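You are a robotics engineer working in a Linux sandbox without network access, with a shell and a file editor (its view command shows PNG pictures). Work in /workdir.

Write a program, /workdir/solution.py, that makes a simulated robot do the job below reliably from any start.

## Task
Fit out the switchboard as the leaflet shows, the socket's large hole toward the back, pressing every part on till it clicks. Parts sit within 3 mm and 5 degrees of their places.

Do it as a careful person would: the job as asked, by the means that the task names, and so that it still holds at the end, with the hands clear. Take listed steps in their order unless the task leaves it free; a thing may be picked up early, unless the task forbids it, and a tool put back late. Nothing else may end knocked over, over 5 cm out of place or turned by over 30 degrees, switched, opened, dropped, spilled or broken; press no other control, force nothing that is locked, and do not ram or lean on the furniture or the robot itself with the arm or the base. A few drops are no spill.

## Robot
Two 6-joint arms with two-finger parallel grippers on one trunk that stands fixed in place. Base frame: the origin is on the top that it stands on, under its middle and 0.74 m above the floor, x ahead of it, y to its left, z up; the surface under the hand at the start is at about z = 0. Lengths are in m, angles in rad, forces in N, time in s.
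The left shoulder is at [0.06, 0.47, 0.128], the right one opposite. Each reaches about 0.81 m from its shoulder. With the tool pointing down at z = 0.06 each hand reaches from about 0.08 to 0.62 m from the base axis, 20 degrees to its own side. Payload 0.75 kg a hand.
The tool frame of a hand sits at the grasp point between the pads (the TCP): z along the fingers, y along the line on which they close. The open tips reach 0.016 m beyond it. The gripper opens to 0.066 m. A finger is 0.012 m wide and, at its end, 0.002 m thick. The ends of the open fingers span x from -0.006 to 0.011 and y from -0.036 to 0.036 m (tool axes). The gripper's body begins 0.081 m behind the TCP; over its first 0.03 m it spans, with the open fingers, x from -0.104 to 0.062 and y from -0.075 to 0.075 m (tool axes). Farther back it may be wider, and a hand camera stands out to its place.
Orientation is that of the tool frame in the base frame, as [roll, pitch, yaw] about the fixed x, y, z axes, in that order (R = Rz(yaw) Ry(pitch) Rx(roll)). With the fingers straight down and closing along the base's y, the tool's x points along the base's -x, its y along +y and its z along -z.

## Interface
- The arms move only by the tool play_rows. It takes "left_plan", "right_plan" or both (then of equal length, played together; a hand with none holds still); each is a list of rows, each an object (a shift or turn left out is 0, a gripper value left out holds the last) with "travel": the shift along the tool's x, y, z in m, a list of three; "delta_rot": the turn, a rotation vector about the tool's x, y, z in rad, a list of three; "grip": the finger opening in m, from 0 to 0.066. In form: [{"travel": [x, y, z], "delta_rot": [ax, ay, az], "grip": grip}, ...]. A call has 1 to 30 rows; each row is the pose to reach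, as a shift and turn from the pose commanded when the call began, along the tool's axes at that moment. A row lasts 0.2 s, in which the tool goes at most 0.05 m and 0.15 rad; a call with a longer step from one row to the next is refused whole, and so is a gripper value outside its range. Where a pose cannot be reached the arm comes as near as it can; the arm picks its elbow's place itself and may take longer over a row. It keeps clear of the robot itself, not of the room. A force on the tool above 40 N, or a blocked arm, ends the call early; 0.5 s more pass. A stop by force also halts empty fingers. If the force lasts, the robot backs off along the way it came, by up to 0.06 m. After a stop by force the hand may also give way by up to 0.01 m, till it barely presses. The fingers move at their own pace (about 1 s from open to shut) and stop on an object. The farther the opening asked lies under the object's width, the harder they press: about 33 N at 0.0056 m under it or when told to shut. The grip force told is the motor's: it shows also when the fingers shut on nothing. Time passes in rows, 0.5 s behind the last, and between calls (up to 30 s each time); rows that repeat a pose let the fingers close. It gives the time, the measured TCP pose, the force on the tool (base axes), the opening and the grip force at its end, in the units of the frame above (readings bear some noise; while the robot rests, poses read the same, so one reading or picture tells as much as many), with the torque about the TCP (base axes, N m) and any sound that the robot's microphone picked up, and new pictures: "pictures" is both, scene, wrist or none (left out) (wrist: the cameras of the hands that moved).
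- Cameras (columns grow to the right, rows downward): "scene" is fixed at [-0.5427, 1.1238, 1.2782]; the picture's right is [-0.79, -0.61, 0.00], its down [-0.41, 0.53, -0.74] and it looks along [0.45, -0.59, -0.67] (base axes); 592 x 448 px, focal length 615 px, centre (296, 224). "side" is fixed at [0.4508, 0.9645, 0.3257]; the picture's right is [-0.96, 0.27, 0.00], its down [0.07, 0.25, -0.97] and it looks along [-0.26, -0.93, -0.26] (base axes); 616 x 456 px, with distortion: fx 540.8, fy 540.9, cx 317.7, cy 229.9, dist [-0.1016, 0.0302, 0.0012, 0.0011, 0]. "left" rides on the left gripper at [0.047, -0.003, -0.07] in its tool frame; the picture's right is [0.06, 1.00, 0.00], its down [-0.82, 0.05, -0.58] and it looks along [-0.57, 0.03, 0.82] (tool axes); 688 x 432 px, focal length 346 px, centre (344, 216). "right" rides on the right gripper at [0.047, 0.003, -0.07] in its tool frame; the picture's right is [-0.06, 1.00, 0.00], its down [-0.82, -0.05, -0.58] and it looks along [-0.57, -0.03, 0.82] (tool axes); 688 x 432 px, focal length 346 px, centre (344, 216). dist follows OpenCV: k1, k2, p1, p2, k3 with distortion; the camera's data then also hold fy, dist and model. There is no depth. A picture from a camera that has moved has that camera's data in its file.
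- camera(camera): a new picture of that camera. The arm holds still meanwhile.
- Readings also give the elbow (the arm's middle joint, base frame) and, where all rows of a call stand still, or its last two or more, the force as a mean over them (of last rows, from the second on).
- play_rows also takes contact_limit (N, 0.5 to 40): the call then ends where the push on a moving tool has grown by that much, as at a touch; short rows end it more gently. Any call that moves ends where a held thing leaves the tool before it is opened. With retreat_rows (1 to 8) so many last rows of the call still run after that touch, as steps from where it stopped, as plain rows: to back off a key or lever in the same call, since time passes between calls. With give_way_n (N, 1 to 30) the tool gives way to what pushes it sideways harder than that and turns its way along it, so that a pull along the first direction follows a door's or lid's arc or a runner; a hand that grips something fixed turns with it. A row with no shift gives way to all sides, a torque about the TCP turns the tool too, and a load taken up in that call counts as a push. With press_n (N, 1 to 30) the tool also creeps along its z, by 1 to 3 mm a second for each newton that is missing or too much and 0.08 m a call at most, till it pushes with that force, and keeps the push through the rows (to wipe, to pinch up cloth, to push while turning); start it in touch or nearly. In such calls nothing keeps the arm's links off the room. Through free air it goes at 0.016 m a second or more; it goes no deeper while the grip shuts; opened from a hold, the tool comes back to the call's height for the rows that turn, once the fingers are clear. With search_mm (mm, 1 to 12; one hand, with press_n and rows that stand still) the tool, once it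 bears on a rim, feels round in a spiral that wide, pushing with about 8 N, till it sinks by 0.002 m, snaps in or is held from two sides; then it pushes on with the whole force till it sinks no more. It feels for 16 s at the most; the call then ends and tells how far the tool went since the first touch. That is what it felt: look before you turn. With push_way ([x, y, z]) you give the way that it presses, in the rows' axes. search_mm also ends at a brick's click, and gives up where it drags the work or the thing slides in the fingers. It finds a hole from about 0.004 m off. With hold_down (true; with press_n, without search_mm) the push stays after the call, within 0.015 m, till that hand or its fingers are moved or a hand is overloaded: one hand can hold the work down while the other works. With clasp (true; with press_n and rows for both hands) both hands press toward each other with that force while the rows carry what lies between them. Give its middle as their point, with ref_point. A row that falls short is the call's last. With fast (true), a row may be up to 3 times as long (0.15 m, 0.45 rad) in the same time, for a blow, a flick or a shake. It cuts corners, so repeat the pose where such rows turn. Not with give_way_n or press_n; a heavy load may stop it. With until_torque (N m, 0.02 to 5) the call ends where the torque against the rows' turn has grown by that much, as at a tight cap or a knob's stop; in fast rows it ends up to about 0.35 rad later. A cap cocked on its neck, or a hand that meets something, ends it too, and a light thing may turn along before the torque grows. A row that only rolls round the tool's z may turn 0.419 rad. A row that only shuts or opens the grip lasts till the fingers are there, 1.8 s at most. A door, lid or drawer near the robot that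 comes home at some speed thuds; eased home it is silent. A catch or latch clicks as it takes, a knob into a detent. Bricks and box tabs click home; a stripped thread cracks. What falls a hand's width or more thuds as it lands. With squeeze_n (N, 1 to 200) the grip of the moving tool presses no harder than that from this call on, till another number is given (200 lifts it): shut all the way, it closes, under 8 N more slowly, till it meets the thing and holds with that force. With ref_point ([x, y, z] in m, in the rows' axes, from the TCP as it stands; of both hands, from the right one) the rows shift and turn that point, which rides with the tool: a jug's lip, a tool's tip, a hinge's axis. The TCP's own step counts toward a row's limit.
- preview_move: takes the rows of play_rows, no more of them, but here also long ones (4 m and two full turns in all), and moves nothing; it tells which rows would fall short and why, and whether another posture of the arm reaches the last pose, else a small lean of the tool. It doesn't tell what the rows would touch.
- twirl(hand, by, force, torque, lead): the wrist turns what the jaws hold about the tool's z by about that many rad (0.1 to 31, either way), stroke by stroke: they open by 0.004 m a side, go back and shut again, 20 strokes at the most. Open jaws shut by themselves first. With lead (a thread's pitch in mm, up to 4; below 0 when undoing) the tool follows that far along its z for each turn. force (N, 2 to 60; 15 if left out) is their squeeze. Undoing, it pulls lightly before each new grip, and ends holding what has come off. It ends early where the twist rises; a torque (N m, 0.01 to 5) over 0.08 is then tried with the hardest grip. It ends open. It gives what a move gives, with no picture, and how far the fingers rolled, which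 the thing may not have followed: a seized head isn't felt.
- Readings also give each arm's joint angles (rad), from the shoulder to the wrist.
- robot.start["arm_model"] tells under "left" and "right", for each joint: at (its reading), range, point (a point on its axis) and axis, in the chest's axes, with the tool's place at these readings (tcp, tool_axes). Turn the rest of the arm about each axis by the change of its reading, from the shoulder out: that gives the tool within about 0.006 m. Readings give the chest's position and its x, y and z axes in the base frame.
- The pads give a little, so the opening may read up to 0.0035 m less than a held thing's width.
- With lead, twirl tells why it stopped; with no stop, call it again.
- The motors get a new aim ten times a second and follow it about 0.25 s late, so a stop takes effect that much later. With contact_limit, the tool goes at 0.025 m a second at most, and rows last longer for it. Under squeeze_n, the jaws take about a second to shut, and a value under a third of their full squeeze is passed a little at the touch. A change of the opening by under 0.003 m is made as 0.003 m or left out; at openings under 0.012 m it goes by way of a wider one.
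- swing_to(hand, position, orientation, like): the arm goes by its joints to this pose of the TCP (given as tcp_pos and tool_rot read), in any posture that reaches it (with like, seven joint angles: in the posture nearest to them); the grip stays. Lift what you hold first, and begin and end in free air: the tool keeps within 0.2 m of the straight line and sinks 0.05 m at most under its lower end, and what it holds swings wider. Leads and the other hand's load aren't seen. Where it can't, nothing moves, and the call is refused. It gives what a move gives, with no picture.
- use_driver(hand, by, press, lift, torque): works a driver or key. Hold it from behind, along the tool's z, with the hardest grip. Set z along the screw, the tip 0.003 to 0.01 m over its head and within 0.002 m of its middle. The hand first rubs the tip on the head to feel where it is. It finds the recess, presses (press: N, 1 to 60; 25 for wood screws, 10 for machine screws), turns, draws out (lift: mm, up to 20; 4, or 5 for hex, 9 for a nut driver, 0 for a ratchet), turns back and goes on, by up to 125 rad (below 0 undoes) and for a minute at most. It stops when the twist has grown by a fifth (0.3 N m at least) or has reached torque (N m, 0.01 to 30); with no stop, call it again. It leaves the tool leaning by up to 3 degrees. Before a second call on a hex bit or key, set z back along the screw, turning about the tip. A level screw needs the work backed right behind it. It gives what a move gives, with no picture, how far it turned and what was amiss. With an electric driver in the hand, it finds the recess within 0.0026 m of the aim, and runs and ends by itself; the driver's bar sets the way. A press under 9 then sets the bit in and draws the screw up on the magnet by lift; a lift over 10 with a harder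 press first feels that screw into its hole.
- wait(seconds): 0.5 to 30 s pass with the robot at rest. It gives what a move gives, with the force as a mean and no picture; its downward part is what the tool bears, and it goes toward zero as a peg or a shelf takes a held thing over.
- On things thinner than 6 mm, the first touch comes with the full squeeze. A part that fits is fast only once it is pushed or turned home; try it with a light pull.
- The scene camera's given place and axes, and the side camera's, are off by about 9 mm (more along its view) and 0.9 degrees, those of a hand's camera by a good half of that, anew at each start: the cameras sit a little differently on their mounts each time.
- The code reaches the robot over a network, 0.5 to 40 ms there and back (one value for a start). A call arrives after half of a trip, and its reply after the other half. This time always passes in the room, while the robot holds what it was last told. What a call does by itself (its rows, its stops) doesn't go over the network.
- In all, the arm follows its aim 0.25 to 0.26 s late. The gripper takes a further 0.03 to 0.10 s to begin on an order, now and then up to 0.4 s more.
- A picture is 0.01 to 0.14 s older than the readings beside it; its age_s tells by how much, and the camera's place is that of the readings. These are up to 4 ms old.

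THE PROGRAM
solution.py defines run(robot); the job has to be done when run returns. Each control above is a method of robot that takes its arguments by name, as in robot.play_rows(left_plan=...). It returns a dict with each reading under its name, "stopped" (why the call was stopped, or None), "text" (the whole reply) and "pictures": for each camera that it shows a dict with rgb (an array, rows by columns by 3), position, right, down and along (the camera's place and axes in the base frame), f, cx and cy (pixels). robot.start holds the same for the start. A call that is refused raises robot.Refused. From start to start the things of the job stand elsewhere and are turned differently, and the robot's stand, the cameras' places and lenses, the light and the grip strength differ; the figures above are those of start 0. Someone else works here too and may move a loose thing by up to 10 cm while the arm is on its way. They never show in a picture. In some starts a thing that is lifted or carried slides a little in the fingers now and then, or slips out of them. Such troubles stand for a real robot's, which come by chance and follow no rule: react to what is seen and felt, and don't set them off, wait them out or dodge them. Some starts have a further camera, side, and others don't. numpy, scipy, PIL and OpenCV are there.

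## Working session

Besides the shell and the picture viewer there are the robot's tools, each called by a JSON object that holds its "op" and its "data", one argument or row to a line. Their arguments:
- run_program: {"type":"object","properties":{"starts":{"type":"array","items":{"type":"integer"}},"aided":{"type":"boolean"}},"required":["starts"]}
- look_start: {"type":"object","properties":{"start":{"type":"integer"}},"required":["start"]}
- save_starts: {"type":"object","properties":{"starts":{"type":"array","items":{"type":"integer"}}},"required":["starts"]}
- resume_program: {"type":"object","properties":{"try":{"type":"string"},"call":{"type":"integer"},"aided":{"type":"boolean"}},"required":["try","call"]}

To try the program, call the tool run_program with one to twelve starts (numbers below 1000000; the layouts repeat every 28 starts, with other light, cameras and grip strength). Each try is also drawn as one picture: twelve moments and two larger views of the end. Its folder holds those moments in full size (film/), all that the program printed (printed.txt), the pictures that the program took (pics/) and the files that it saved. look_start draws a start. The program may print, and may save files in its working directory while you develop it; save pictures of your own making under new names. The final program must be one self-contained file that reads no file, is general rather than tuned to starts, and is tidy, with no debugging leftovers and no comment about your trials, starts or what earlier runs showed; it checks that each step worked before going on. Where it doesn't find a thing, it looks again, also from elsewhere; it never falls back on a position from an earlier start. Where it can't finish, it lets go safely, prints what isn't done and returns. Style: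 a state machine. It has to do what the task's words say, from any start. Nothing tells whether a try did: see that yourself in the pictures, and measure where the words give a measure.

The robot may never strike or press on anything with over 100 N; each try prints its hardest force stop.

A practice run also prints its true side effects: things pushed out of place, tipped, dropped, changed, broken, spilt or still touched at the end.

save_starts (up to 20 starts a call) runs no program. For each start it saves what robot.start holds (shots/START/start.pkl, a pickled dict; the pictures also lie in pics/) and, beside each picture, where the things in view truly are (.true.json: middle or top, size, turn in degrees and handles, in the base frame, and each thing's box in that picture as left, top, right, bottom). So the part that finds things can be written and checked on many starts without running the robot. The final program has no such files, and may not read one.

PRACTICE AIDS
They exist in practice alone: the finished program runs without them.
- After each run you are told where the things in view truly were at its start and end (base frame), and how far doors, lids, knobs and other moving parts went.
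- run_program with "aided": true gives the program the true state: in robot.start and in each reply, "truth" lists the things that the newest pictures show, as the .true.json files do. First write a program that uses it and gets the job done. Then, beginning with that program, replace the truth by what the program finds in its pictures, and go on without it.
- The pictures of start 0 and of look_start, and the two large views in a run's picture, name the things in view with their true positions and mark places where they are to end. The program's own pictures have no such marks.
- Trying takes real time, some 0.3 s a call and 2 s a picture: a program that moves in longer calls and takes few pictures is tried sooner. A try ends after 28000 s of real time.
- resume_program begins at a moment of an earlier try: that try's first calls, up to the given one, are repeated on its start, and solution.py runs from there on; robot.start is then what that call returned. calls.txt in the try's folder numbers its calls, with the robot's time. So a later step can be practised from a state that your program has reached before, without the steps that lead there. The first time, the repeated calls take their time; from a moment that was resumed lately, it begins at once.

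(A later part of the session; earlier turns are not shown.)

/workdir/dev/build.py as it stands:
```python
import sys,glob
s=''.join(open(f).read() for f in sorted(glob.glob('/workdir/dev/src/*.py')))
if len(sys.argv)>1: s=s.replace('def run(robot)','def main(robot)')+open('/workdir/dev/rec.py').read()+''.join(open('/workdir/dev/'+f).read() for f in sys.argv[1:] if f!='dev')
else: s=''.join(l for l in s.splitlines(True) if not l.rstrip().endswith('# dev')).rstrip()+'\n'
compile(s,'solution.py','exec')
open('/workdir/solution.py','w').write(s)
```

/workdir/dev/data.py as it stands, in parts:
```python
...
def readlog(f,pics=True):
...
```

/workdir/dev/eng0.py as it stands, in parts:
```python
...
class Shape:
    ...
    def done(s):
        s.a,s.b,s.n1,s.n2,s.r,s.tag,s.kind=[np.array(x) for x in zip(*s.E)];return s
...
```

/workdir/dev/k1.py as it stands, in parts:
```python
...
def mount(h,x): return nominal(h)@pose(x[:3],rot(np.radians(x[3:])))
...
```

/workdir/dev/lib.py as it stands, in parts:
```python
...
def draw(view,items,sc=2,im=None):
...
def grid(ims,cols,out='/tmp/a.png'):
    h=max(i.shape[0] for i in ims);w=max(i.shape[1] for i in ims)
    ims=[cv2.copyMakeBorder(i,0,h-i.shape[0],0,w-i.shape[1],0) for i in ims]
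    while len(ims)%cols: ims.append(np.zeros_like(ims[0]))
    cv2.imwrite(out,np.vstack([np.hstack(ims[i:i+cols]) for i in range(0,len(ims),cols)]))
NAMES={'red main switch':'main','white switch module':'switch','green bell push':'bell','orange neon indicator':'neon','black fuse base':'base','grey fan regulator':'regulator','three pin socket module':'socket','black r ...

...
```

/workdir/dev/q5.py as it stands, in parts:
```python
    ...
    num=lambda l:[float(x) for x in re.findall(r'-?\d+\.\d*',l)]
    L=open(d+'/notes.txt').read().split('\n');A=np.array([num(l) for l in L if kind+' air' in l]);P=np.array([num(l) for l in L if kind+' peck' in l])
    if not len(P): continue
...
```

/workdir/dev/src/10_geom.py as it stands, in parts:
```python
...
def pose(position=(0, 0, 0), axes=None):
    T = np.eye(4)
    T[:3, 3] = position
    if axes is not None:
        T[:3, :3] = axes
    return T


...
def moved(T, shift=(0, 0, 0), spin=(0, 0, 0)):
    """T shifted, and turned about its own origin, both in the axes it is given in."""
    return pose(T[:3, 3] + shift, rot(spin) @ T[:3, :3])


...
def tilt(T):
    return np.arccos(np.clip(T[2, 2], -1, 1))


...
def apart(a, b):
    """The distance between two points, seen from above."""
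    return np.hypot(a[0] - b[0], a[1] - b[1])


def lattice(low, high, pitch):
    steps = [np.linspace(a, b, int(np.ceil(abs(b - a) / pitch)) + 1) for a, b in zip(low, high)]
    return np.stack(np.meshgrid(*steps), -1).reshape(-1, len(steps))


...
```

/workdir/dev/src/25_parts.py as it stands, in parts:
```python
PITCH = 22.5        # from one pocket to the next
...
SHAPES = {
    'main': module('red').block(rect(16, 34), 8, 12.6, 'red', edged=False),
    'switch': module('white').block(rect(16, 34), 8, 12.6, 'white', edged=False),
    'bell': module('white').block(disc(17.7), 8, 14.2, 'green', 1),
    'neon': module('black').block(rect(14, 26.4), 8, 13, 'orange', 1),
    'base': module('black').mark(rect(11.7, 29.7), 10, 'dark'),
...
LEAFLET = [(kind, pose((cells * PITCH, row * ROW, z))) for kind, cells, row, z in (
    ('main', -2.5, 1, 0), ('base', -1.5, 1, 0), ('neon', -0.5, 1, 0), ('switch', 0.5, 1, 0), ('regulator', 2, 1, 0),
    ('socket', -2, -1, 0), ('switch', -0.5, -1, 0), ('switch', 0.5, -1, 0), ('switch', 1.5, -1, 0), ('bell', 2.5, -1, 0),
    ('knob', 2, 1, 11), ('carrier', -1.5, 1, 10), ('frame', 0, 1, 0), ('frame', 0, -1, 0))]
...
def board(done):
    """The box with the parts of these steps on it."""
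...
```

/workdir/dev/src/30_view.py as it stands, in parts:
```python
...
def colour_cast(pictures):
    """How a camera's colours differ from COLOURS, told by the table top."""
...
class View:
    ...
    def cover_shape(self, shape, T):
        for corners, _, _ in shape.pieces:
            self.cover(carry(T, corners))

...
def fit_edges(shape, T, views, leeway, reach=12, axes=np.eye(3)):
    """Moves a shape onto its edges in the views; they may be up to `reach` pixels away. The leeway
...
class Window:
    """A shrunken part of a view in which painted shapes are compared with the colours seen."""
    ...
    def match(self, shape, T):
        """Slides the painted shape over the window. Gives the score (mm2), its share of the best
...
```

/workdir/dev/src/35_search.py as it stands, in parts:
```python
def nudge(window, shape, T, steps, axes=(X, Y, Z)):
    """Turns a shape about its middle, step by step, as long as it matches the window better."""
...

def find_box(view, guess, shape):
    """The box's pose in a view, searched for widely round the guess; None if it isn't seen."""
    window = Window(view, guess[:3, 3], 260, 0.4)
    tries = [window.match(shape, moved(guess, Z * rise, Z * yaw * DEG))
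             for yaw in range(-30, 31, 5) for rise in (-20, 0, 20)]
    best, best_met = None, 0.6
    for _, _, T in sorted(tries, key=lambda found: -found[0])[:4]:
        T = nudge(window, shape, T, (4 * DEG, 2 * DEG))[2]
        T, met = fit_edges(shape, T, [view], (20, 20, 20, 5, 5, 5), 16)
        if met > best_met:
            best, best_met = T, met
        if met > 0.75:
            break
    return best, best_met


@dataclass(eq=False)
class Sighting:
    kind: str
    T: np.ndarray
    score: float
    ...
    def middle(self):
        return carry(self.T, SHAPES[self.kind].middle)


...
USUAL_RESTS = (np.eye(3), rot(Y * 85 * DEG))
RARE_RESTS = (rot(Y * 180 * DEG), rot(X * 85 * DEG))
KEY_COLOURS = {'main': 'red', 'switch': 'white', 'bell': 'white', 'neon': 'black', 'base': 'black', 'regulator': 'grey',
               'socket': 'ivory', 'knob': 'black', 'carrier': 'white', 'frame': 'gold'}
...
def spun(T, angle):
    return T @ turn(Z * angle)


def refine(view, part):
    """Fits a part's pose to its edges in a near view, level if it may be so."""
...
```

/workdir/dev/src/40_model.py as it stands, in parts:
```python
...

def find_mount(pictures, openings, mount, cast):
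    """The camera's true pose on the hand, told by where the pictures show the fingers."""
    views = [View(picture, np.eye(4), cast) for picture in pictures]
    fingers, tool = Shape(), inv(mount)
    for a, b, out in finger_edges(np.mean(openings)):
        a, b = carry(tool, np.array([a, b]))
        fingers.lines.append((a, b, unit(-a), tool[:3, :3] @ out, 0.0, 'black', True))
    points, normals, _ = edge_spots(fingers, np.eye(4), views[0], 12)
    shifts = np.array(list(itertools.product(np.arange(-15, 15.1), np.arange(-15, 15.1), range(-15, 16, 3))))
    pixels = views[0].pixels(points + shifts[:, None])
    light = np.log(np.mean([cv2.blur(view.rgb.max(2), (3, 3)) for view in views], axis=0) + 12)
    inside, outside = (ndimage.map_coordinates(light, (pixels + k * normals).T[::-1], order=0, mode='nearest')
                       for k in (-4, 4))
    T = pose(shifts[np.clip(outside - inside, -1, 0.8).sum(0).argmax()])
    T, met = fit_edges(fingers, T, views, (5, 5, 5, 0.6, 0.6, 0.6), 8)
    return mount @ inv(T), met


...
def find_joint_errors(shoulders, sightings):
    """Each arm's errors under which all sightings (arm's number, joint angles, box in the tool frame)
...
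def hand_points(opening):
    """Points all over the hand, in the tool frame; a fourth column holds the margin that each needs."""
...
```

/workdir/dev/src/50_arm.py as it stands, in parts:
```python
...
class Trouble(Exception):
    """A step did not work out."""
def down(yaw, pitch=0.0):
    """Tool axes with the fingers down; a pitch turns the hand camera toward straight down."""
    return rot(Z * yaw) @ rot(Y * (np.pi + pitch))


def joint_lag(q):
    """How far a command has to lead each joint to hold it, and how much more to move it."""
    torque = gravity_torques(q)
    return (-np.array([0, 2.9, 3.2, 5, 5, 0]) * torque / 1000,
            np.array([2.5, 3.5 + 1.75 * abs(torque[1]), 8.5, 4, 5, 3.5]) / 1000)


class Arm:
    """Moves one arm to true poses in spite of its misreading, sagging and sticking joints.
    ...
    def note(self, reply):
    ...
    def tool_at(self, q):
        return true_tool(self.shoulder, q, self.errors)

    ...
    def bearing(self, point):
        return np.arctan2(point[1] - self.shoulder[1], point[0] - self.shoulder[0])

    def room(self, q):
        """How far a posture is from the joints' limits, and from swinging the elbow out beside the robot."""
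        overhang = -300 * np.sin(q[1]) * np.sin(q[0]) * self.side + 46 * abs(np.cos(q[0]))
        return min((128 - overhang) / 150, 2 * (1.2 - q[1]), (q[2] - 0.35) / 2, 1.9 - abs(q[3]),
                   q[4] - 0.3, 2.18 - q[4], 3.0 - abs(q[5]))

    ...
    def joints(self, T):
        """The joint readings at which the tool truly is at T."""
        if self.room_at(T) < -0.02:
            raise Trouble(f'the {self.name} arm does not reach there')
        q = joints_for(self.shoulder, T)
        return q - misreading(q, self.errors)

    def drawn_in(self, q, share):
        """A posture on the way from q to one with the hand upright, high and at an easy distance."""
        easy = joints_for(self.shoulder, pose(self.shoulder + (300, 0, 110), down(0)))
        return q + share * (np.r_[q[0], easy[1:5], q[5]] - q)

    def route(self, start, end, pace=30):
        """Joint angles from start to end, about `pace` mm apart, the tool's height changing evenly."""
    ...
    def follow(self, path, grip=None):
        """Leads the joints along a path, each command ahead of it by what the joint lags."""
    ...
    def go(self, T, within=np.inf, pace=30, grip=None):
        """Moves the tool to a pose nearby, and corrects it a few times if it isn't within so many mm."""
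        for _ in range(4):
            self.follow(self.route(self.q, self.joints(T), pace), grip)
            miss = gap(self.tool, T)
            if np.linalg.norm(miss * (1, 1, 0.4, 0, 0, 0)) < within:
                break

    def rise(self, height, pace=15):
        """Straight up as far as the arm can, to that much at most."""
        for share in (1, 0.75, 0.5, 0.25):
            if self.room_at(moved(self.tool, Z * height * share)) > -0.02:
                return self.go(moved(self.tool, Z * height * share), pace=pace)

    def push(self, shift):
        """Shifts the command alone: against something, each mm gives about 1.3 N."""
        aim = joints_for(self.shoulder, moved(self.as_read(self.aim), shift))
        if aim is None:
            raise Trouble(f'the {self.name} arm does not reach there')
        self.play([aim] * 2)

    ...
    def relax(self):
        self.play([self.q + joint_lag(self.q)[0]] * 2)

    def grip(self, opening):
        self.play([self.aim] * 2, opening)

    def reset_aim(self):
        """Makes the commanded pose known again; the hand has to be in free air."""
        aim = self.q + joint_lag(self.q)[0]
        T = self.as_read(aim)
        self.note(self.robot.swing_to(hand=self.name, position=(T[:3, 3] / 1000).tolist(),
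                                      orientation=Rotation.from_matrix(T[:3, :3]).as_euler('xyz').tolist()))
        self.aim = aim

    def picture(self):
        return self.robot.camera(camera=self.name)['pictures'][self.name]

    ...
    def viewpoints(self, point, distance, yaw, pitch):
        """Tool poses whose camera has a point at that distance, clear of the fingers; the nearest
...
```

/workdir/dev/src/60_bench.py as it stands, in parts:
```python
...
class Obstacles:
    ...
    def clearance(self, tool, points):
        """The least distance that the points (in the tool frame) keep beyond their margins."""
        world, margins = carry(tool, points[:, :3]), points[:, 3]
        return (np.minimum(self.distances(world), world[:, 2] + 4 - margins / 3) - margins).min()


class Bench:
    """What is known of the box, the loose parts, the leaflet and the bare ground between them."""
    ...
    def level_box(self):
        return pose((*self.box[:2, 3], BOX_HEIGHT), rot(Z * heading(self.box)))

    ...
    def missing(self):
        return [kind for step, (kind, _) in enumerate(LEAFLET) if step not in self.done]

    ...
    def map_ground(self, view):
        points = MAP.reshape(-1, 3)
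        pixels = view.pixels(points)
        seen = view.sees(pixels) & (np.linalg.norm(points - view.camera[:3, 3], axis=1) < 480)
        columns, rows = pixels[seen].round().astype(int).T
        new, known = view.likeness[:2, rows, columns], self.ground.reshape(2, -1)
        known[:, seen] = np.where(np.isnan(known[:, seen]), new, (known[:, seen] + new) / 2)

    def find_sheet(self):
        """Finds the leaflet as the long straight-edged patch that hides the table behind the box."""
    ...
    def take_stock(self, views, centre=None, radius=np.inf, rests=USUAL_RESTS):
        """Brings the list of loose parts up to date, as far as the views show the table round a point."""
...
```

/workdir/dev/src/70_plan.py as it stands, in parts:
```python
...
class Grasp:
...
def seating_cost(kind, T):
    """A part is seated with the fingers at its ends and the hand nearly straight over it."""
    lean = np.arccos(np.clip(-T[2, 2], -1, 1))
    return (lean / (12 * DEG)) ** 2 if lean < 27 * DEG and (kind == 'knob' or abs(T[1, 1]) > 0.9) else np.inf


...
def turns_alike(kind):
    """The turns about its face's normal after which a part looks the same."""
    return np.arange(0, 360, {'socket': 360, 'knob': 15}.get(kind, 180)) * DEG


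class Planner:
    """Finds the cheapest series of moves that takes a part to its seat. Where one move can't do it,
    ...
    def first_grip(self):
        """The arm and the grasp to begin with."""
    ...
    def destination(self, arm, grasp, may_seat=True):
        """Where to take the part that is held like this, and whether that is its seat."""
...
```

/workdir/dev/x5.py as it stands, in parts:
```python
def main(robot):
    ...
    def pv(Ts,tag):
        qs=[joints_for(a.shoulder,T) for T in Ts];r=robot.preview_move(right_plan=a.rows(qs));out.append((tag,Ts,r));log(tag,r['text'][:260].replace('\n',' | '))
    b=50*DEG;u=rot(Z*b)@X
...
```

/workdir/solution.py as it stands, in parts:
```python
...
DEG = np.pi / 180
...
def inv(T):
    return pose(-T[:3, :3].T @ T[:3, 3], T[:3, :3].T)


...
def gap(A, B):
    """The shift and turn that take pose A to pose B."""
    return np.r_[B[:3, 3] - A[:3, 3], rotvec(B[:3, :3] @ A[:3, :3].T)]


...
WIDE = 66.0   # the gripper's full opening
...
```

```bash
cd /workdir/dev; (OMP_NUM_THREADS=1 python3 p3.py > /tmp/p3.txt 2>&1 &) ; cat > src/80_job.py <<'E'
# ---------------------------------------------------------------- the job

class State(Enum):
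    CALIBRATE = auto()   # learn the hand cameras' mounts and the joints' errors; find the box
    SURVEY = auto()      # find the leaflet and the loose parts
    CHOOSE = auto()      # take up the leaflet's next step, with a part for it
    INSPECT = auto()     # look at that part from near by and plan the grip
    PICK = auto()        # grip it and lift it
    CARRY = auto()       # see how it sits in the fingers and decide where it goes
    SET_DOWN = auto()    # put it on the table for a better grip
    ALIGN = auto()       # hold it over its seat and see where the box is
    INSERT = auto()      # lower it till it has entered
    PRESS = auto()       # push till it clicks, and let go
    VERIFY = auto()      # see that it sits
    RECOVER = auto()     # after trouble: put down what is held and get clear
    FINISH = auto()      # take the hands away and report


# How high over its seat a part first meets what takes it.
ENTRY = {'knob': 8.4, 'carrier': 8.0, 'frame': 10.0}
MODULE_ENTRY = 15.0
MAX_SETBACKS = 12     # for one step


class Fitter:
    """The state machine: each state is a method that gives the next state, or raises Trouble."""

    def __init__(self, robot):
        self.robot = robot
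        self.arms = [Arm(robot, name) for name in ('left', 'right')]
        self.bench = Bench([arm.shoulder for arm in self.arms])
        self.random = np.random.default_rng(0)
        self.arm = self.arms[0]     # the one at work
        self.calibrated = False
        self.step = 0
        self.setbacks = self.surveys = self.pecks = 0
        self.shunned = []           # grips that have failed
        self.part = self.planner = self.grasp = self.goal = None
        self.hold = None            # the held part's pose in the tool frame
        self.width = 0.0            # and the opening at which the fingers stopped on it

    def run(self, state=State.CALIBRATE):
        while state:
            checkpoint(self, state)  # dev
            try:
                state = getattr(self, state.name.lower())()
            except (Trouble, self.robot.Refused) as trouble:
                print(f'step {self.step + 1}: {trouble}')
                log('TROUBLE', trouble)  # dev
                self.setbacks += 1
                state = State.RECOVER if self.setbacks <= MAX_SETBACKS else State.FINISH

    # ------------------------------------------------------------ moving about

    def body(self):
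        """The points of the hand at work and of what it holds."""
        points = hand_points(round(self.arm.opening))
        if self.hold is None:
            return points
        corners = SHAPES[self.part.kind].corners
        load = carry(self.hold, lattice(corners.min(0), corners.max(0), 20))
        return np.vstack([points, np.c_[load, np.full(len(load), 4)]])

    def travel(self, goal, grip=None):
        """Takes the hand to a pose, drawing it in and up on the way as far as needed to keep clear."""
        arm, obstacles, points = self.arm, self.bench.obstacles(), self.body()
        start, end = arm.q, arm.joints(goal)
        wanted = min(20, *(obstacles.clearance(arm.tool_at(q), points) - 2 for q in (start, end)))
        best, least = None, min(0, wanted) - 1e-3
        for first, second in sorted(itertools.product((0, 0.2, 0.5, 1), repeat=2), key=sum):
            stops = [start, arm.drawn_in(start, first), arm.drawn_in(end, second), end]
            path = [q for a, b in zip(stops, stops[1:]) if (a != b).any() for q in arm.route(a, b)] or [end]
            if min(map(arm.room, path)) > min(0, arm.room(start), arm.room(end)) - 0.03:
                clear = min(obstacles.clearance(arm.tool_at(q), points) for q in path)
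                if clear > least:
                    best, least = path, clear
                if clear >= wanted:
                    break
        if best is None:
            raise Trouble(f'the {arm.name} hand finds no clear way')
        arm.follow(best, grip)

    def park(self):
        arm = self.arm
        self.travel(pose(arm.shoulder + (280, -40 * arm.side, 110), down(0)), None if self.hold is not None else WIDE)

    def use(self, arm):
        if arm is not self.arm:
            self.park()
            self.arm = arm

    def look_at(self, point, distance, yaw=None, pitch=10 * DEG):
        arm, obstacles, points = self.arm, self.bench.obstacles(), self.body()
        for T in arm.viewpoints(point, distance, arm.bearing(point) if yaw is None else yaw, pitch):
            if obstacles.clearance(T, points) > 12:
                self.travel(T, None if self.hold is not None else WIDE)
                return self.view()
        raise Trouble(f'the {arm.name} camera cannot be brought there')

    def view(self):
        view = self.arm.view()
        if self.hold is None and self.calibrated:
            self.bench.map_ground(view)
        return view

    def nearest_arm(self, point):
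        return min(self.arms, key=lambda arm: apart(arm.shoulder, point))

    # ------------------------------------------------------------ getting to know the scene

    def calibrate(self):
        bench, sightings = self.bench, []
        for arm in self.arms:
            self.arm = arm
            arm.reset_aim()
            self.park()
            pictures = [arm.picture()]
            self.travel(pose((260, 250 * arm.side, 240), down(-20 * DEG * arm.side, 15 * DEG)))
            pictures.append(arm.picture())
            arm.cast = colour_cast(pictures)
            arm.mount, met = find_mount(pictures, [arm.opening], arm.mount, arm.cast)
            log('   mount', arm.mount[:3, 3], met)  # dev
            self.park()
        for number, arm in enumerate(self.arms):
            self.use(arm)
            for distance, yaw, pitch in ((280, 0, 10), (260, 60, 20), (220, 30, 35), (200, 0, 0), (180, -90, 0), (200, -150, 10)):
                box = find_box(self.look_at(bench.box[:3, 3], distance, yaw * DEG * arm.side, pitch * DEG),
                               bench.level_box, bench.board)
                if box is not None:
                    bench.box = box
                    sightings.append((number, arm.q, inv(arm.tool) @ box))
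                log('   box', None if box is None else box[:3, 3])  # dev
            if sum(k == number for k, _, _ in sightings) < 4:
                raise Trouble(f'the {arm.name} camera does not find the box')
        errors, worst = find_joint_errors([arm.shoulder for arm in self.arms], sightings)
        log('   errors', errors * 1e3, worst)  # dev
        if worst > 3:
            raise Trouble('the views of the box do not agree')
        for arm, found in zip(self.arms, errors):
            arm.errors = found
        bench.box = self.arm.tool_at(sightings[-1][1]) @ sightings[-1][2]
        self.calibrated = True
        return State.SURVEY

    def survey(self):
        """Each further survey looks from other places."""
        bench, views = self.bench, []
        for arm in sorted(self.arms, key=lambda arm: arm is not self.arm):
            self.use(arm)
            for x, y in ((130, 110), (260, 190), (390, 130), (390, 390), (270, 410), (170, 310)):
                shift = self.random.uniform(-1, 1, 3) * (self.surveys > 0)
                point = np.array([x, y * arm.side, 0]) + shift * (35, 35, 0)
                yaw = arm.bearing(point) * 0.5 + shift[2] * 50 * DEG
                views.append(self.look_at(point, 260, yaw, 18 * DEG))
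        bench.find_sheet()
        bench.take_stock(views, rests=USUAL_RESTS + RARE_RESTS * (self.surveys > 0))
        log('   loose', *['%s(%d,%d t%d %.2f)' % (p.kind, *p.middle[:2], tilt(p.T) / DEG, p.share) for p in bench.loose])  # dev
        self.surveys += 1
        return State.CHOOSE

    def choose(self):
        """Of like parts the left one goes to the left seat, so that each hand works on its own side."""
        bench = self.bench
        if not bench.missing:
            return State.FINISH
        self.step = len(bench.done)
        kind = LEAFLET[self.step][0]
        seats = sorted((step for step in range(self.step, len(LEAFLET)) if LEAFLET[step][0] == kind),
                       key=lambda step: tuple(LEAFLET[step][1][:2, 3]))
        parts = sorted((part for part in bench.loose if part.kind == kind), key=lambda part: -part.share)[:len(seats)]
        if parts:
            parts.sort(key=lambda part: -part.middle[1])
            wanted = parts[min(seats.index(self.step), len(parts) - 1)]
            self.part = self.part if self.part in parts and not self.setbacks % 3 == 2 else wanted
            return State.INSPECT
        doubtful = [part for part in bench.loose if not part.met
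                    and sum(other.kind == part.kind for other in bench.loose) > bench.missing.count(part.kind)]
        if doubtful:
            self.look_closely(min(doubtful, key=lambda part: part.share))
            return State.CHOOSE
        self.setbacks += 3
        print(f'step {self.step + 1}: no {kind} is in sight')
        return State.SURVEY if self.setbacks <= MAX_SETBACKS else State.FINISH

    def look_closely(self, part):
        """Gives what a near view shows where this part was seen; None if there is nothing."""
        bench, point = self.bench, part.middle
        self.use(self.nearest_arm(point))
        view = self.look_at(point, 200 if part.kind == 'frame' else 160)
        bench.loose.remove(part)
        bench.take_stock([view], point, 90, USUAL_RESTS + RARE_RESTS * (self.setbacks > 0))
        near = [other for other in bench.loose if apart(other.middle, point) < 25]
        if not near:
            return None
        part = min(near, key=lambda other: (other.kind != part.kind, apart(other.middle, point)))
        refine(view, part)
        log('   close', part.kind, part.middle, 'tilt %.0f share %.2f met %.2f' % (tilt(part.T) / DEG, part.share, part.met), truth(part))  # dev
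        if part.met < 0.3:
            bench.loose.remove(part)
            return None
        return part

    def inspect(self):
        self.part = self.look_closely(self.part)
        if self.part is None or self.part.kind != LEAFLET[self.step][0]:
            raise Trouble(f'the {LEAFLET[self.step][0]} is not where it was seen')
        self.planner = Planner(self.bench, self.arms, self.part, self.step, self.shunned)
        arm, self.grasp = self.planner.first_grip()
        self.use(arm)
        return State.PICK

    # ------------------------------------------------------------ handling a part

    def opening_at(self, tool, width):
        """The opening that leaves the fingers the most room between the part and its neighbours."""
        obstacles = self.bench.obstacles(but=self.part)
        return max((min(width + spare, WIDE) for spare in (14, 11, 8, 6)), key=lambda opening: min(
            obstacles.clearance(moved(tool, Z * 3), hand_points(opening)), (opening - width) / 2, 5))

    def pick(self):
        arm, part, grasp, shape = self.arm, self.part, self.grasp, SHAPES[self.part.kind]
        self.shunned.append((arm.name, part.T @ grasp.T))
        self.travel(moved(part.T @ grasp.T, Z * 45), WIDE)
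        level = tilt(part.T) < 1.5 * DEG
        T, met = fit_edges(shape, part.T, [self.view()], (3, 3, 2, *[0.5 if level else 3] * 2, 0.1 if part.kind == 'knob' else 3))
        log('   second look', gap(part.T, T) * UNITS, '%.2f' % met)  # dev
        if met < 0.35:
            raise Trouble(f'the {part.kind} is no longer there')
        part.T, tool = T, T @ grasp.T
        opening = self.opening_at(tool, grasp.width)
        arm.go(moved(tool, Z * 25), grip=opening)
        arm.go(moved(tool, Z * 16), within=1.2, pace=6)
        arm.go(tool, within=1.2, pace=6)
        log('   at grasp', gap(tool, arm.tool) * UNITS, opening)  # dev
        if abs(gap(tool, arm.tool)[2]) > 4:
            raise Trouble(f'the fingers do not get down beside the {part.kind}')
        self.hold = inv(arm.tool) @ T
        self.hold[1, 3] -= carry(self.hold, shape.middle)[1]
        arm.grip(0)
        self.width = arm.opening
        log('   width', self.width, grasp.width)  # dev
        if not -5 < arm.opening - grasp.width < 2:
            self.hold = None
            arm.grip(opening)
            raise Trouble(f'the fingers did not close on the {part.kind} as they should')
        self.bench.loose.remove(part)
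        arm.rise(50, pace=10)
        self.shunned.pop()
        return State.CARRY

    def check_hold(self, leeway):
        """Sees again how the part sits in the fingers. Gives the view, with the part left out of it."""
        arm, shape = self.arm, SHAPES[self.part.kind]
        if arm.opening < self.width - 5:
            raise Trouble(f'the {self.part.kind} has left the fingers')
        view = self.view()
        view.screens = [(self.bench.board, self.bench.box)]
        T, met = fit_edges(shape, arm.tool @ self.hold, [view], leeway, 14, arm.tool[:3, :3])
        log('   hold', gap(self.hold, inv(arm.tool) @ T) * UNITS, '%.2f' % met)  # dev
        self.hold = inv(arm.tool) @ T
        view.screens = []
        view.cover_shape(shape, T)
        return view

    def carry(self):
        self.check_hold((2, 1, 2, 2, 6, 2))
        T = inv(self.hold)
        grasp = Grasp(T, self.grasp.width, 0, seating_cost(self.part.kind, T))
        self.goal, is_seat = self.planner.destination(self.arm, grasp)
        return State.ALIGN if is_seat else State.SET_DOWN

    def set_down(self):
        arm, tool = self.arm, self.goal @ inv(self.hold)
        self.travel(moved(tool, Z * 45))
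        arm.go(moved(tool, Z * 8))
        arm.go(moved(tool, -Z * 2), pace=3)
        self.part.T, self.part.met = arm.tool @ self.hold, 0.0
        log('   put down', gap(self.goal, self.part.T) * UNITS, arm.force)  # dev
        self.bench.loose.append(self.part)
        self.let_go()
        return State.INSPECT

    def let_go(self):
        arm = self.arm
        arm.relax()
        self.hold = None
        arm.grip(self.width + 11)
        arm.go(moved(arm.tool, Z * 20), pace=7)
        arm.rise(30)

    # ------------------------------------------------------------ seating it

    @property
    def entry(self):
        return ENTRY.get(self.part.kind, MODULE_ENTRY)

    @property
    def seat(self):
        """The part's seat, turned the way that was chosen."""
        seat = self.bench.box @ LEAFLET[self.step][1]
        return min((spun(seat, angle) for angle in turns_alike(self.part.kind)),
                   key=lambda T: np.linalg.norm(gap(T, self.goal)[3:]))

    def over_seat(self, height, aside=(0, 0)):
        return moved(self.seat, self.bench.box[:3, :3] @ (*aside, height)) @ inv(self.hold)

    @property
    def offset(self):
        """The held part's place, counted from its seat in the box's axes."""
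        return gap(self.seat, self.arm.tool @ self.hold)[:3] @ self.bench.box[:3, :3]

    def check_box(self, view):
        """Refines the box's pose; tells whether the view shows it about where it was."""
        bench = self.bench
        box, met = fit_edges(bench.board, bench.level_box, [view], (3, 3, 1, 0.4, 0.4, 1.5))
        log('   box', gap(bench.level_box, box) * UNITS, '%.2f' % met)  # dev
        if met > 0.6:
            bench.box = box
        return met > 0.6

    def refind_box(self):
        bench = self.bench
        self.arm.rise(50)
        for distance, yaw in ((260, 0), (300, 60), (300, -60)):
            point = bench.level_box[:3, 3]
            view = self.look_at(point, distance, self.arm.bearing(point) + yaw * DEG)
            if self.hold is not None:
                view.cover_shape(SHAPES[self.part.kind], self.arm.tool @ self.hold)
            box = find_box(view, bench.level_box, bench.board)
            if box is not None:
                bench.box = box
                self.planner = Planner(bench, self.arms, self.part, self.step, self.shunned)
                return
        raise Trouble('the box is not in sight')

    def align(self):
        self.travel(self.over_seat(self.entry + 35))
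        if not self.check_box(self.check_hold((1, 0.5, 1, 1, 3, 1))):
            self.setbacks += 1
            self.refind_box()
            return State.CARRY
        self.pecks = 0
        self.arm.clicked = False
        return State.INSERT

    def insert(self):
        arm, entry = self.arm, self.entry
        arm.go(self.over_seat(entry + 14), pace=8)
        if not self.check_box(self.check_hold((1, 0.5, 1, 1, 3, 1))):
            raise Trouble('the box is not where it was')
        aside = self.random.normal(size=2) * 0.15 * min(self.pecks, 6)
        arm.go(self.over_seat(entry + 12, aside), within=1.0, pace=4)
        arm.go(self.over_seat(entry + 3, aside), within=0.6, pace=3)
        before = gap(self.seat, arm.tool @ self.hold) * UNITS  # dev
        arm.go(self.over_seat(entry - 5, aside), pace=2)
        log('   peck', aside, self.offset, 'from', before, arm.force)  # dev
        if self.offset[2] < entry - 3.3:
            return State.PRESS
        arm.go(moved(arm.tool, Z * 8), pace=4)
        self.pecks += 1
        if self.pecks > 12:
            raise Trouble(f'the {self.part.kind} does not enter')
        return State.INSERT

    def press(self):
        arm = self.arm
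        if self.offset[2] > 7:
            arm.go(self.over_seat(3, self.offset[:2] / 2), pace=3)
        while not arm.clicked and arm.strain < 27:
            arm.push(-Z * 3)
            log('   push', self.offset, 'strain %.1f' % arm.strain, arm.force)  # dev
            if self.offset[2] < -8:
                break
        if not arm.clicked:
            raise Trouble(f'the {self.part.kind} does not click')
        self.let_go()
        return State.VERIFY

    def verify(self):
        bench = self.bench
        self.arm.grip(WIDE)
        view = self.view()
        bench.done.append(self.step)
        self.check_box(view)
        seat = self.seat
        view.screens = [(board(tuple(bench.done[:-1])), bench.box)]
        T, met = fit_edges(SHAPES[self.part.kind], seat, [view], (1, 1, 3, 1, 1, 1))
        log('   seated', gap(seat, T) * UNITS, '%.2f' % met, truth(Sighting(self.part.kind, seat, 0, 0)))  # dev
        self.part, self.setbacks, self.shunned = None, 0, []
        return State.CHOOSE

    # ------------------------------------------------------------ trouble, and the end

    def recover(self):
        arm = self.arm
        arm.rise(50, pace=8)
        arm.reset_aim()
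        if not self.calibrated:
            return State.CALIBRATE
        if self.hold is not None and arm.opening > self.width - 5:
            return State.FINISH
        self.hold = None
        return State.CHOOSE

    def finish(self):
        self.arm.rise(50)
        self.park()
        print('not done: ' + ', '.join(self.bench.missing) if self.bench.missing else 'the switchboard is fitted out')


def run(robot):
    Fitter(robot).run()
E
python3 - <<'E'
p='/workdir/dev/src/35_search.py';s=open(p).read()
i=s.index('def find_box');j=s.index('@dataclass')
s=s[:i]+'''def find_box(view, guess, shape):
    """The box's pose in a view, searched for widely round the guess; None if it isn't seen."""
    window = Window(view, guess[:3, 3], 260, 0.4)
    tries = [window.match(shape, moved(guess, Z * rise, Z * yaw * DEG))
             for yaw in range(-40, 41, 5) for rise in (-20, 0, 20)]
    best, best_met = None, 0.55
    for _, _, T in sorted(tries, key=lambda found: -found[0])[:4]:
        T = nudge(window, shape, T, (4 * DEG, 2 * DEG))[2]
        T = fit_edges(shape, T, [view], (20, 20, 20, 5, 5, 5), 16)[0]
        for pockets in (0, -1, 1):
            found, met = fit_edges(shape, T @ pose(X * pockets * PITCH), [view], (9, 9, 9, 3, 3, 3), 6)
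            if met > best_met:
                best, best_met = found, met
        if best_met > 0.75:
            break
    log('   find_box %.2f' % best_met)  # dev
    return best


'''+s[j:]
open(p,'w').write(s)
E
cat > rec.py <<'E'


# ---- development only ----
import pickle, time, traceback, os, copy
UNITS = np.array([1, 1, 1, 57.3, 57.3, 57.3])
NAMES={'red main switch':'main','white switch module':'switch','green bell push':'bell','orange neon indicator':'neon','black fuse base':'base','grey fan regulator':'regulator','three pin socket module':'socket','black regulator knob':'knob','china fuse carrier':'carrier','gold cover frame':'frame'}
RESUME = None
STOP_AT = None
class Recorder:
    def __init__(s, robot):
        s._r = robot; s.start = robot.start; s.Refused = robot.Refused; s.last = robot.start; s.seen = robot.start.get('truth', [])
        s._f = open('log.pkl', 'wb'); s.n = 0; s.base = 0; s.put('start', {}, robot.start)
    def put(s, name, k, r):
        r = dict(r)
        if 'pictures' in r: r['pictures'] = {c: {**p, 'rgb': cv2.imencode('.png', p['rgb'])[1]} for c, p in r['pictures'].items() if c in ('left', 'right')}
        r['wall'] = time.time(); r['call'] = s.base + s.n; pickle.dump((name, k, r), s._f); s._f.flush(); s.n += 1
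    def __getattr__(s, name):
        def call(**k):
            r = getattr(s._r, name)(**k)
            if name != 'preview_move': s.put(name, k, r); s.last = r
            if r.get('truth'): s.seen = r['truth']
            return r
        return call
_log = None
def log(*a):
    global _log
    if _log is None: _log = open('notes.txt', 'w'); np.set_printoptions(suppress=True, linewidth=200, precision=1)
    _print('[%d]' % (REC.base + REC.n - 1), *a, file=_log, flush=True)
_print = print
def truth(part):
    c = [t for t in REC.seen if t['name'] in NAMES]
    if not c: return ''
    t = min(c, key=lambda t: np.linalg.norm(np.array(t['centre']) * 1e3 - part.middle))
    return '| true %s %s t%d' % (NAMES[t['name']], np.array(t['centre']) * 1e3 - part.middle, t['tilt'])
T0 = time.time()
def checkpoint(f, state):
    log('==', state.name, f.step, LEAFLET[f.step][0], f.arm.name, 't=%.0f wall=%.0f' % (REC.last.get('t', 0), time.time() - T0))
    os.makedirs('states', exist_ok=True)
    d = {k: v for k, v in vars(f).items() if k not in ('robot', 'arms', 'arm', 'bench', 'part', 'planner', 'grasp')}
    pickle.dump(dict(state=state.name, f=d, arms=[{k: v for k, v in vars(a).items() if k != 'robot'} for a in f.arms], arm=f.arms.index(f.arm),
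        bench={k: v for k, v in vars(f.bench).items() if k != 'loose'}, loose=[vars(p) for p in f.bench.loose], part=f.part and vars(f.part),
        index=f.bench.loose.index(f.part) if f.part in f.bench.loose else None, grasp=f.grasp and vars(f.grasp)), open('states/%d_%s.pkl' % (REC.base + REC.n - 1, state.name), 'wb'))
    if STOP_AT and STOP_AT(f, state): raise KeyboardInterrupt
def restore(robot, path):
    d = pickle.load(open(path, 'rb')); f = Fitter.__new__(Fitter); f.robot = robot; vars(f).update(d['f']); f.arms = []
    for v in d['arms']: a = Arm.__new__(Arm); vars(a).update(v); a.robot = robot; f.arms.append(a)
    f.arm = f.arms[d['arm']]; f.bench = Bench([a.shoulder for a in f.arms]); vars(f.bench).update(d['bench']); f.bench.loose = [Sighting(**v) for v in d['loose']]
    f.part = f.bench.loose[d['index']] if d['index'] is not None else d['part'] and Sighting(**d['part']); f.grasp = d['grasp'] and Grasp(**d['grasp'])
    f.planner = f.part and Planner(f.bench, f.arms, f.part, f.step, f.shunned)
    return f, State[d['state']]
def run(robot):
    global REC
    REC = Recorder(robot)
    try:
        if RESUME:
            REC.base = int(os.path.basename(RESUME).split('_')[0]); f, state = restore(REC, RESUME); resumed(f, state)
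        else: main(REC)
    except KeyboardInterrupt: pass
    except Exception:
        log(traceback.format_exc()); print(traceback.format_exc()[-600:])
def resumed(f, state): f.run(state)
E
python3 build.py dev; cat /tmp/p3.txt
```

```text
(no output)
```

{"op": "run_program", "data": {
  "starts": [2],
  "aided": true
}}

```text
start 2: the program ran to its end; ended at 209 s after 100 calls; force stops 0; side effects: sb main is still touched; picture: runs/015_start2/film.png
truly, at the start (base frame, m): switchboard box middle [0.293, 0.007, 0.019], turned -90.0 degrees; red main switch middle [0.253, 0.331, 0.02], turned -90.0 degrees; black fuse base middle [0.253, -0.239, 0.019], turned -90.0 degrees; orange neon indicator middle [0.253, 0.203, 0.02], turned -90.0 degrees; white switch module middle [0.253, -0.137, 0.02], turned -90.0 degrees; grey fan regulator middle [0.248, -0.328, 0.024], turned 149.0 degrees; three pin socket module middle [0.253, 0.267, 0.019], turned -90.0 degrees; white switch module middle [0.254, 0.397, 0.017], turned -27.0 degrees; white switch module middle [0.348, 0.155, 0.02], turned -90.0 degrees; white switch module middle [0.348, -0.141, 0.02], turned -90.0 degrees; green bell push middle [0.404, -0.107, 0.011], turned 23.0 degrees; china fuse carrier middle [0.253, 0.153, 0.017], turned -90.0 degrees; black regulator knob middle [0.088, -0.277, 0.008], turned 95.0 degrees; gold cover frame middle [0.35, 0.297, 0.011], turned -90.0 degrees; gold cover frame middle [0.35, -0.283, 0.011], turned -90.0 degrees; right module board middle [0.303, -0.253, 0.003], turned -90.0 degrees
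truly, at the end (base frame, m): switchboard box middle [0.293, 0.007, 0.019], turned -90.0 degrees; red main switch middle [0.348, 0.429, 0.217], turned 0.0 degrees; black fuse base middle [0.253, -0.239, 0.019], turned -90.0 degrees; orange neon indicator middle [0.253, 0.203, 0.02], turned -90.0 degrees; white switch module middle [0.253, -0.137, 0.02], turned -90.0 degrees; grey fan regulator middle [0.248, -0.328, 0.024], turned 149.0 degrees; three pin socket module middle [0.253, 0.267, 0.019], turned -90.0 degrees; white switch module middle [0.254, 0.397, 0.017], turned -27.0 degrees; white switch module middle [0.348, 0.155, 0.02], turned -90.0 degrees; white switch module middle [0.348, -0.141, 0.02], turned -90.0 degrees; green bell push middle [0.404, -0.107, 0.011], turned 23.0 degrees; china fuse carrier middle [0.253, 0.153, 0.017], turned -90.0 degrees; black regulator knob middle [0.088, -0.277, 0.008], turned 95.0 degrees; gold cover frame middle [0.35, 0.297, 0.011], turned -90.0 degrees; gold cover frame middle [0.35, -0.283, 0.011], turned -90.0 degrees; left module board middle [0.303, 0.267, 0.003], turned -90.0 degrees
step 1: the box is not where it was
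not done: main, base, neon, switch, regulator, socket, switch, switch, switch, bell, knob, carrier, frame, frame
```

```bash
cd /workdir; cat runs/015_start2/notes.txt; cat /tmp/p3.txt
```

```text
[0] == CALIBRATE 0 main left t=0 wall=0
[5]    mount [ 43.8  -4.6 -53.3] 0.9241552352905273
[11]    mount [ 56.6   4.4 -70.6] 0.9779950976371765
[16]    find_box 0.97
[16]    box [292.5 -10.9  35.1]
[18]    find_box 0.98
[18]    box [295.   -6.   34.7]
[20]    find_box 0.95
[20]    box [296.   -0.5  32.4]
[22]    find_box 0.94
[22]    box [290.9  -5.7  34.2]
[24]    find_box 0.92
[24]    box [290.6  -5.   33.4]
[26]    find_box 0.95
[26]    box [290.6  -6.6  33.7]
[31]    find_box 0.97
[31]    box [285.9  11.7  34.7]
[33]    find_box 0.95
[33]    box [284.9  12.8  37.9]
[35]    find_box 0.96
[35]    box [291.5  11.2  39.9]
[37]    find_box 0.96
[37]    box [286.   10.9  33.6]
[39]    find_box 0.98
[39]    box [286.6  10.8  33.4]
[41]    find_box 0.96
[41]    box [285.8  11.2  31.3]
[41]    errors [[-11.6   0.7  -7.   12.9  51.5  15.3  -0.1   1.5   3.4]
 [-17.1   2.9  -8.9  35.3  18.8  51.9  -0.4   2.2   4.1]] 1.3912786000757764
[41] == SURVEY 0 main right t=0 wall=64
[66]    sheet [ 470. -110.] 8.0 0.46271592
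[66]    loose frame(345,296 t0 0.54) frame(347,-282 t2 0.53) socket(244,266 t5 0.80) regulator(243,-326 t14 0.74) switch(249,-142 t0 0.74) base(249,-240 t12 0.75) switch(344,153 t4 0.77) switch(342,-139 t5 0.77) switch(247,398 t85 0.66) main(244,332 t7 0.74) neon(245,201 t7 0.41) bell(397,-104 t73 0.67) carrier(245,151 t7 0.68) carrier(246,292 t64 0.30) knob(84,-278 t19 0.32)
[66] == CHOOSE 0 main left t=0 wall=110
[66] == INSPECT 0 main left t=0 wall=110
[68]    refine main ['0.96/4', '0.96/0']
[68]    close main [244.7 331.1  19.8] tilt 0 share 0.84 met 0.96 | true main [ 8.3 -0.1  0.2] t0
[68]    plan cost 3.9 (here 1.1, direct 3.9)
[68] == PICK 0 main left t=0 wall=118
[70]    second look [-0.  -0.5  0.2 -0.2 -0.1 -0.1] 0.92
[74]    at grasp [ 0.5 -0.1 -0.4  0.   0.1 -0.3] 59.0
[75]    width 43.7 45.0
[76] == CARRY 0 main left t=171 wall=128
[77]    hold [-1.2  0.   0.5 -0.1 -0.8  0.1] 0.95
[77] == ALIGN 0 main left t=0 wall=129
[79]    hold [-0.  -0.1  0.2  0.1  0.6  0.1] 0.92
[79]    box [ 0.1 -1.6 -0.7 -0.3  0.2  0.2] 0.55
[82]    find_box 0.97
[82] == CARRY 0 main left t=0 wall=140
[83]    hold [-0.1  0.1  0.1 -0.  -0.6 -0.1] 0.90
[83] == ALIGN 0 main left t=0 wall=141
[85]    hold [ 0.1 -0.1 -0.   0.1  0.7  0.1] 0.90
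[85]    box [-0.3 -1.8 -0.3  0.5  0.  -0.1] 0.64
[85] == INSERT 0 main left t=0 wall=145
[87]    hold [-0.  -0.   0.1 -0.   0.1 -0. ] 0.96
[87]    box [ 0.2  0.3 -1.2 -0.8 -0.1 -0.4] 0.64
[93]    peck [-0. -0.] [ 1.6  0.2 16.1] from [ 1.3 -1.  18.5 -0.4 -0.3  0.2] [-0.5 -0.4 14. ]
[94] == INSERT 0 main left t=197 wall=154
[96]    hold [ 0.   0.  -0.1  0.  -0.   0. ] 0.92
[96]    box [-0.1 -0.7 -0.9 -0.2  0.4  0.7] 0.54
[96] TROUBLE the box is not where it was
[96] == RECOVER 0 main left t=0 wall=157
[98] == FINISH 0 main left t=201 wall=160
0 40s 6swit l(39 c16>45 @165,130 t0) l(0 c21>0) | 8swit r(16 c11>36 @283,-294 t84) r(39 c10>45 @330,-215 t0) r(0 c20>0) | 10knob r(22 c8>22) | 11carr l(0 c14>0 @297,213 t90) l(38 c13>52 @300,215 t0) l(0 c21>0)
1 59s 0main l(18 c9>2 @108,150 t84) l(39 c10>45 @170,175 t0) l(0 c21>0) | 4regu r(15 c22>15) | 6swit l(5 c4>13 @108,150 t84) l(39 c10>45 @170,175 t0) l(0 c21>0) | 7swit l(27 c15>45 @110,150 t0) l(0 c21>0) | 8swit r(13 c6>13 @290,-271 t84) r(46 c10>38 @290,-270 t0) r(0 c27>0)
2 31s 6swit l(32 c16>52 @105,105 t0) l(0 c21>0) | 9bell r(13 c3>13 @269,-175 t84) r(46 c15>38 @270,-175 t0) r(0 c27>0)
3 10s 5sock l(15 c11>15) | 6swit l(31 c0>52 @105,105 t0) l(0 c21>0)
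4 36s 6swit l(6 c17>6 @284,313 t84) l(39 c16>45 @165,130 t0) l(0 c21>0) | 10knob r(38 c6>38 @165,-205 t0) r(0 c8>0) | 11carr l(0 c14>0 @297,213 t90) l(45 c11>45 @300,215 t0) l(0 c21>0)
5 26s 4regu r(15 c22>15) | 6swit l(33 c8>45 @165,130 t0) l(0 c21>0) | 8swit r(21 c12>29 @320,-246 t84) r(39 c15>45 @320,-245 t0) r(0 c26>0)
6 26s 0main l(39 c10>45 @165,130 t0) l(0 c21>0) | 6swit l(8 c15>2 @296,240 t84) l(39 c13>45 @165,130 t0) l(0 c21>0) | 10knob r(22 c8>22)
```

```bash
cd /workdir/dev; cat >> data.py <<'E'

def state(run,call):
    """The latest checkpoint at or before a call."""
    d=glob.glob('/workdir/runs/%s*'%run)[0];fs=sorted(glob.glob(d+'/states/*.pkl'),key=lambda f:(int(os.path.basename(f).split('_')[0]),os.path.getmtime(f)))
    return pickle.load(open([f for f in fs if int(os.path.basename(f).split('_')[0])<=call][-1],'rb'))
_logs={}
def getlog(run):
    if run not in _logs: _logs[run]={r['call']:(n,k,r) for n,k,r in readlog(run,False)}
    return _logs[run]
def reading(run,call):
    L=getlog(run)
    while 'left_tcp_pos' not in L[call][2]: call-=1
    return L[call][2]
def getview(run,call,after=True):
    n,k,r=getlog(run)[call];h=k['camera'];s=state(run,call);a=Arm.__new__(Arm);vars(a).update(s['arms'][h=='right']);a.note(reading(run,call))
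    p=dict(r['pictures'][h]);p['rgb']=cv2.imdecode(p['rgb'],1);a.picture=lambda:p;v=a.view();v.arm=a;v.s=s;v.truth=r.get('truth');return v
E
cat > v1.py <<'E'
from data import *
run=sys.argv[1];ims=[]
for c in map(int,sys.argv[2:]):
    v=getview(run,c);s=state(run,c+1);b=s['bench'];B=board(tuple(b['done']));items=[];H=s['f']['hold']
    if H is not None:
        S=SHAPES[s['part']['kind']];v.screens=[(B,b['box'])];im=draw(v,[(S,v.arm.tool@H,'')],1.4);v.screens=[];v.cover_shape(S,v.arm.tool@H)
    else: im=draw(v,[(SHAPES[p['kind']],p['T'],p['kind']) for p in s['loose']],1.4)
    im=draw(v,[(B,b['box'],'')],1.4,im);cv2.putText(im,str(c),(5,20),0,.7,(0,255,255));ims.append(im)
grid(ims,2)
E
python3 v1.py 015_start2 85 96; python3 - <<'E'
import sys;sys.path.insert(0,'/workdir/dev')
from data import *
run='015_start2';L=getlog(run);s=state(run,87);a=Arm.__new__(Arm);vars(a).update(s['arms'][0])
for c in range(84,96):
    n,k,r=L[c]
    if n=='play_rows':
        q0=a.q;a.note(r);print(c,len(k['left_plan']),np.array(k['left_plan'][-1]['travel'])*1e3,a.tool[:3,3],(a.q-q0)*1e3,a.force)
print(a.q,joint_lag(a.q)[1]*1e3)
E
```

```text
84 16 [  9.8   57.96 116.89] [326.21  63.39 107.3 ] [0. 0. 0. 0. 0. 0.] [ 5.4 -8.7 -0.3]
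86 4 [-1.66 -5.36 35.35] [324.66  60.21  86.35] [  6.55  12.    51.32  -0.92 -79.     8.31] [ 0.7 -1.   2.3]
88 2 [  0.81   2.87 -10.84] [324.71  61.24  82.65] [ -7.24 -16.    39.7   15.21 -47.48 -26.67] [ 5.2 -7.1  0. ]
89 4 [ 3.42 -0.86 23.55] [325.54  61.13  72.96] [ -0.95  12.16  13.22  -0.84 -24.55   3.39] [ 0.  -0.3  1.5]
90 2 [  0.02   0.66 -14.61] [324.72  63.52  72.77] [-0.   -0.45  1.37 -3.26 10.43  3.74] [ 2.9 -4.4 -1.2]
91 2 [-5.87  4.05 -4.87] [327.76  60.38  76.18] [  0.35  -0.44 -11.06  -5.27  -5.53  -4.45] [ 0.8 -2.4 -3. ]
92 3 [ 3.32 -4.46  4.74] [326.25  60.55  74.29] [-0.05 -1.63  9.36  6.29 -8.15  4.95] [ 4.5 -6.3 -1.1]
93 6 [ 2.91 -2.04 22.61] [325.25  60.31  71.9 ] [-0.5   0.59  7.42  6.44 -9.07 -8.63] [-0.5 -0.4 14. ]
94 3 [ -6.03   4.25 -33.79] [326.03  60.35  81.77] [  0.35  -9.65 -18.15  -4.51  26.37   6.83] [ 1.7 -2.4 -2.6]
95 2 [ 1.77  0.66 -4.9 ] [325.59  62.25  85.76] [-0.11 -3.31 -8.4  -3.3  21.66  0.5 ] [-0.5 -1.4 -4.1]
[ 1.    0.49  1.35 -0.01  1.24 -0.6 ] [ 2.5  14.79  8.5   4.    5.    3.5 ]
```

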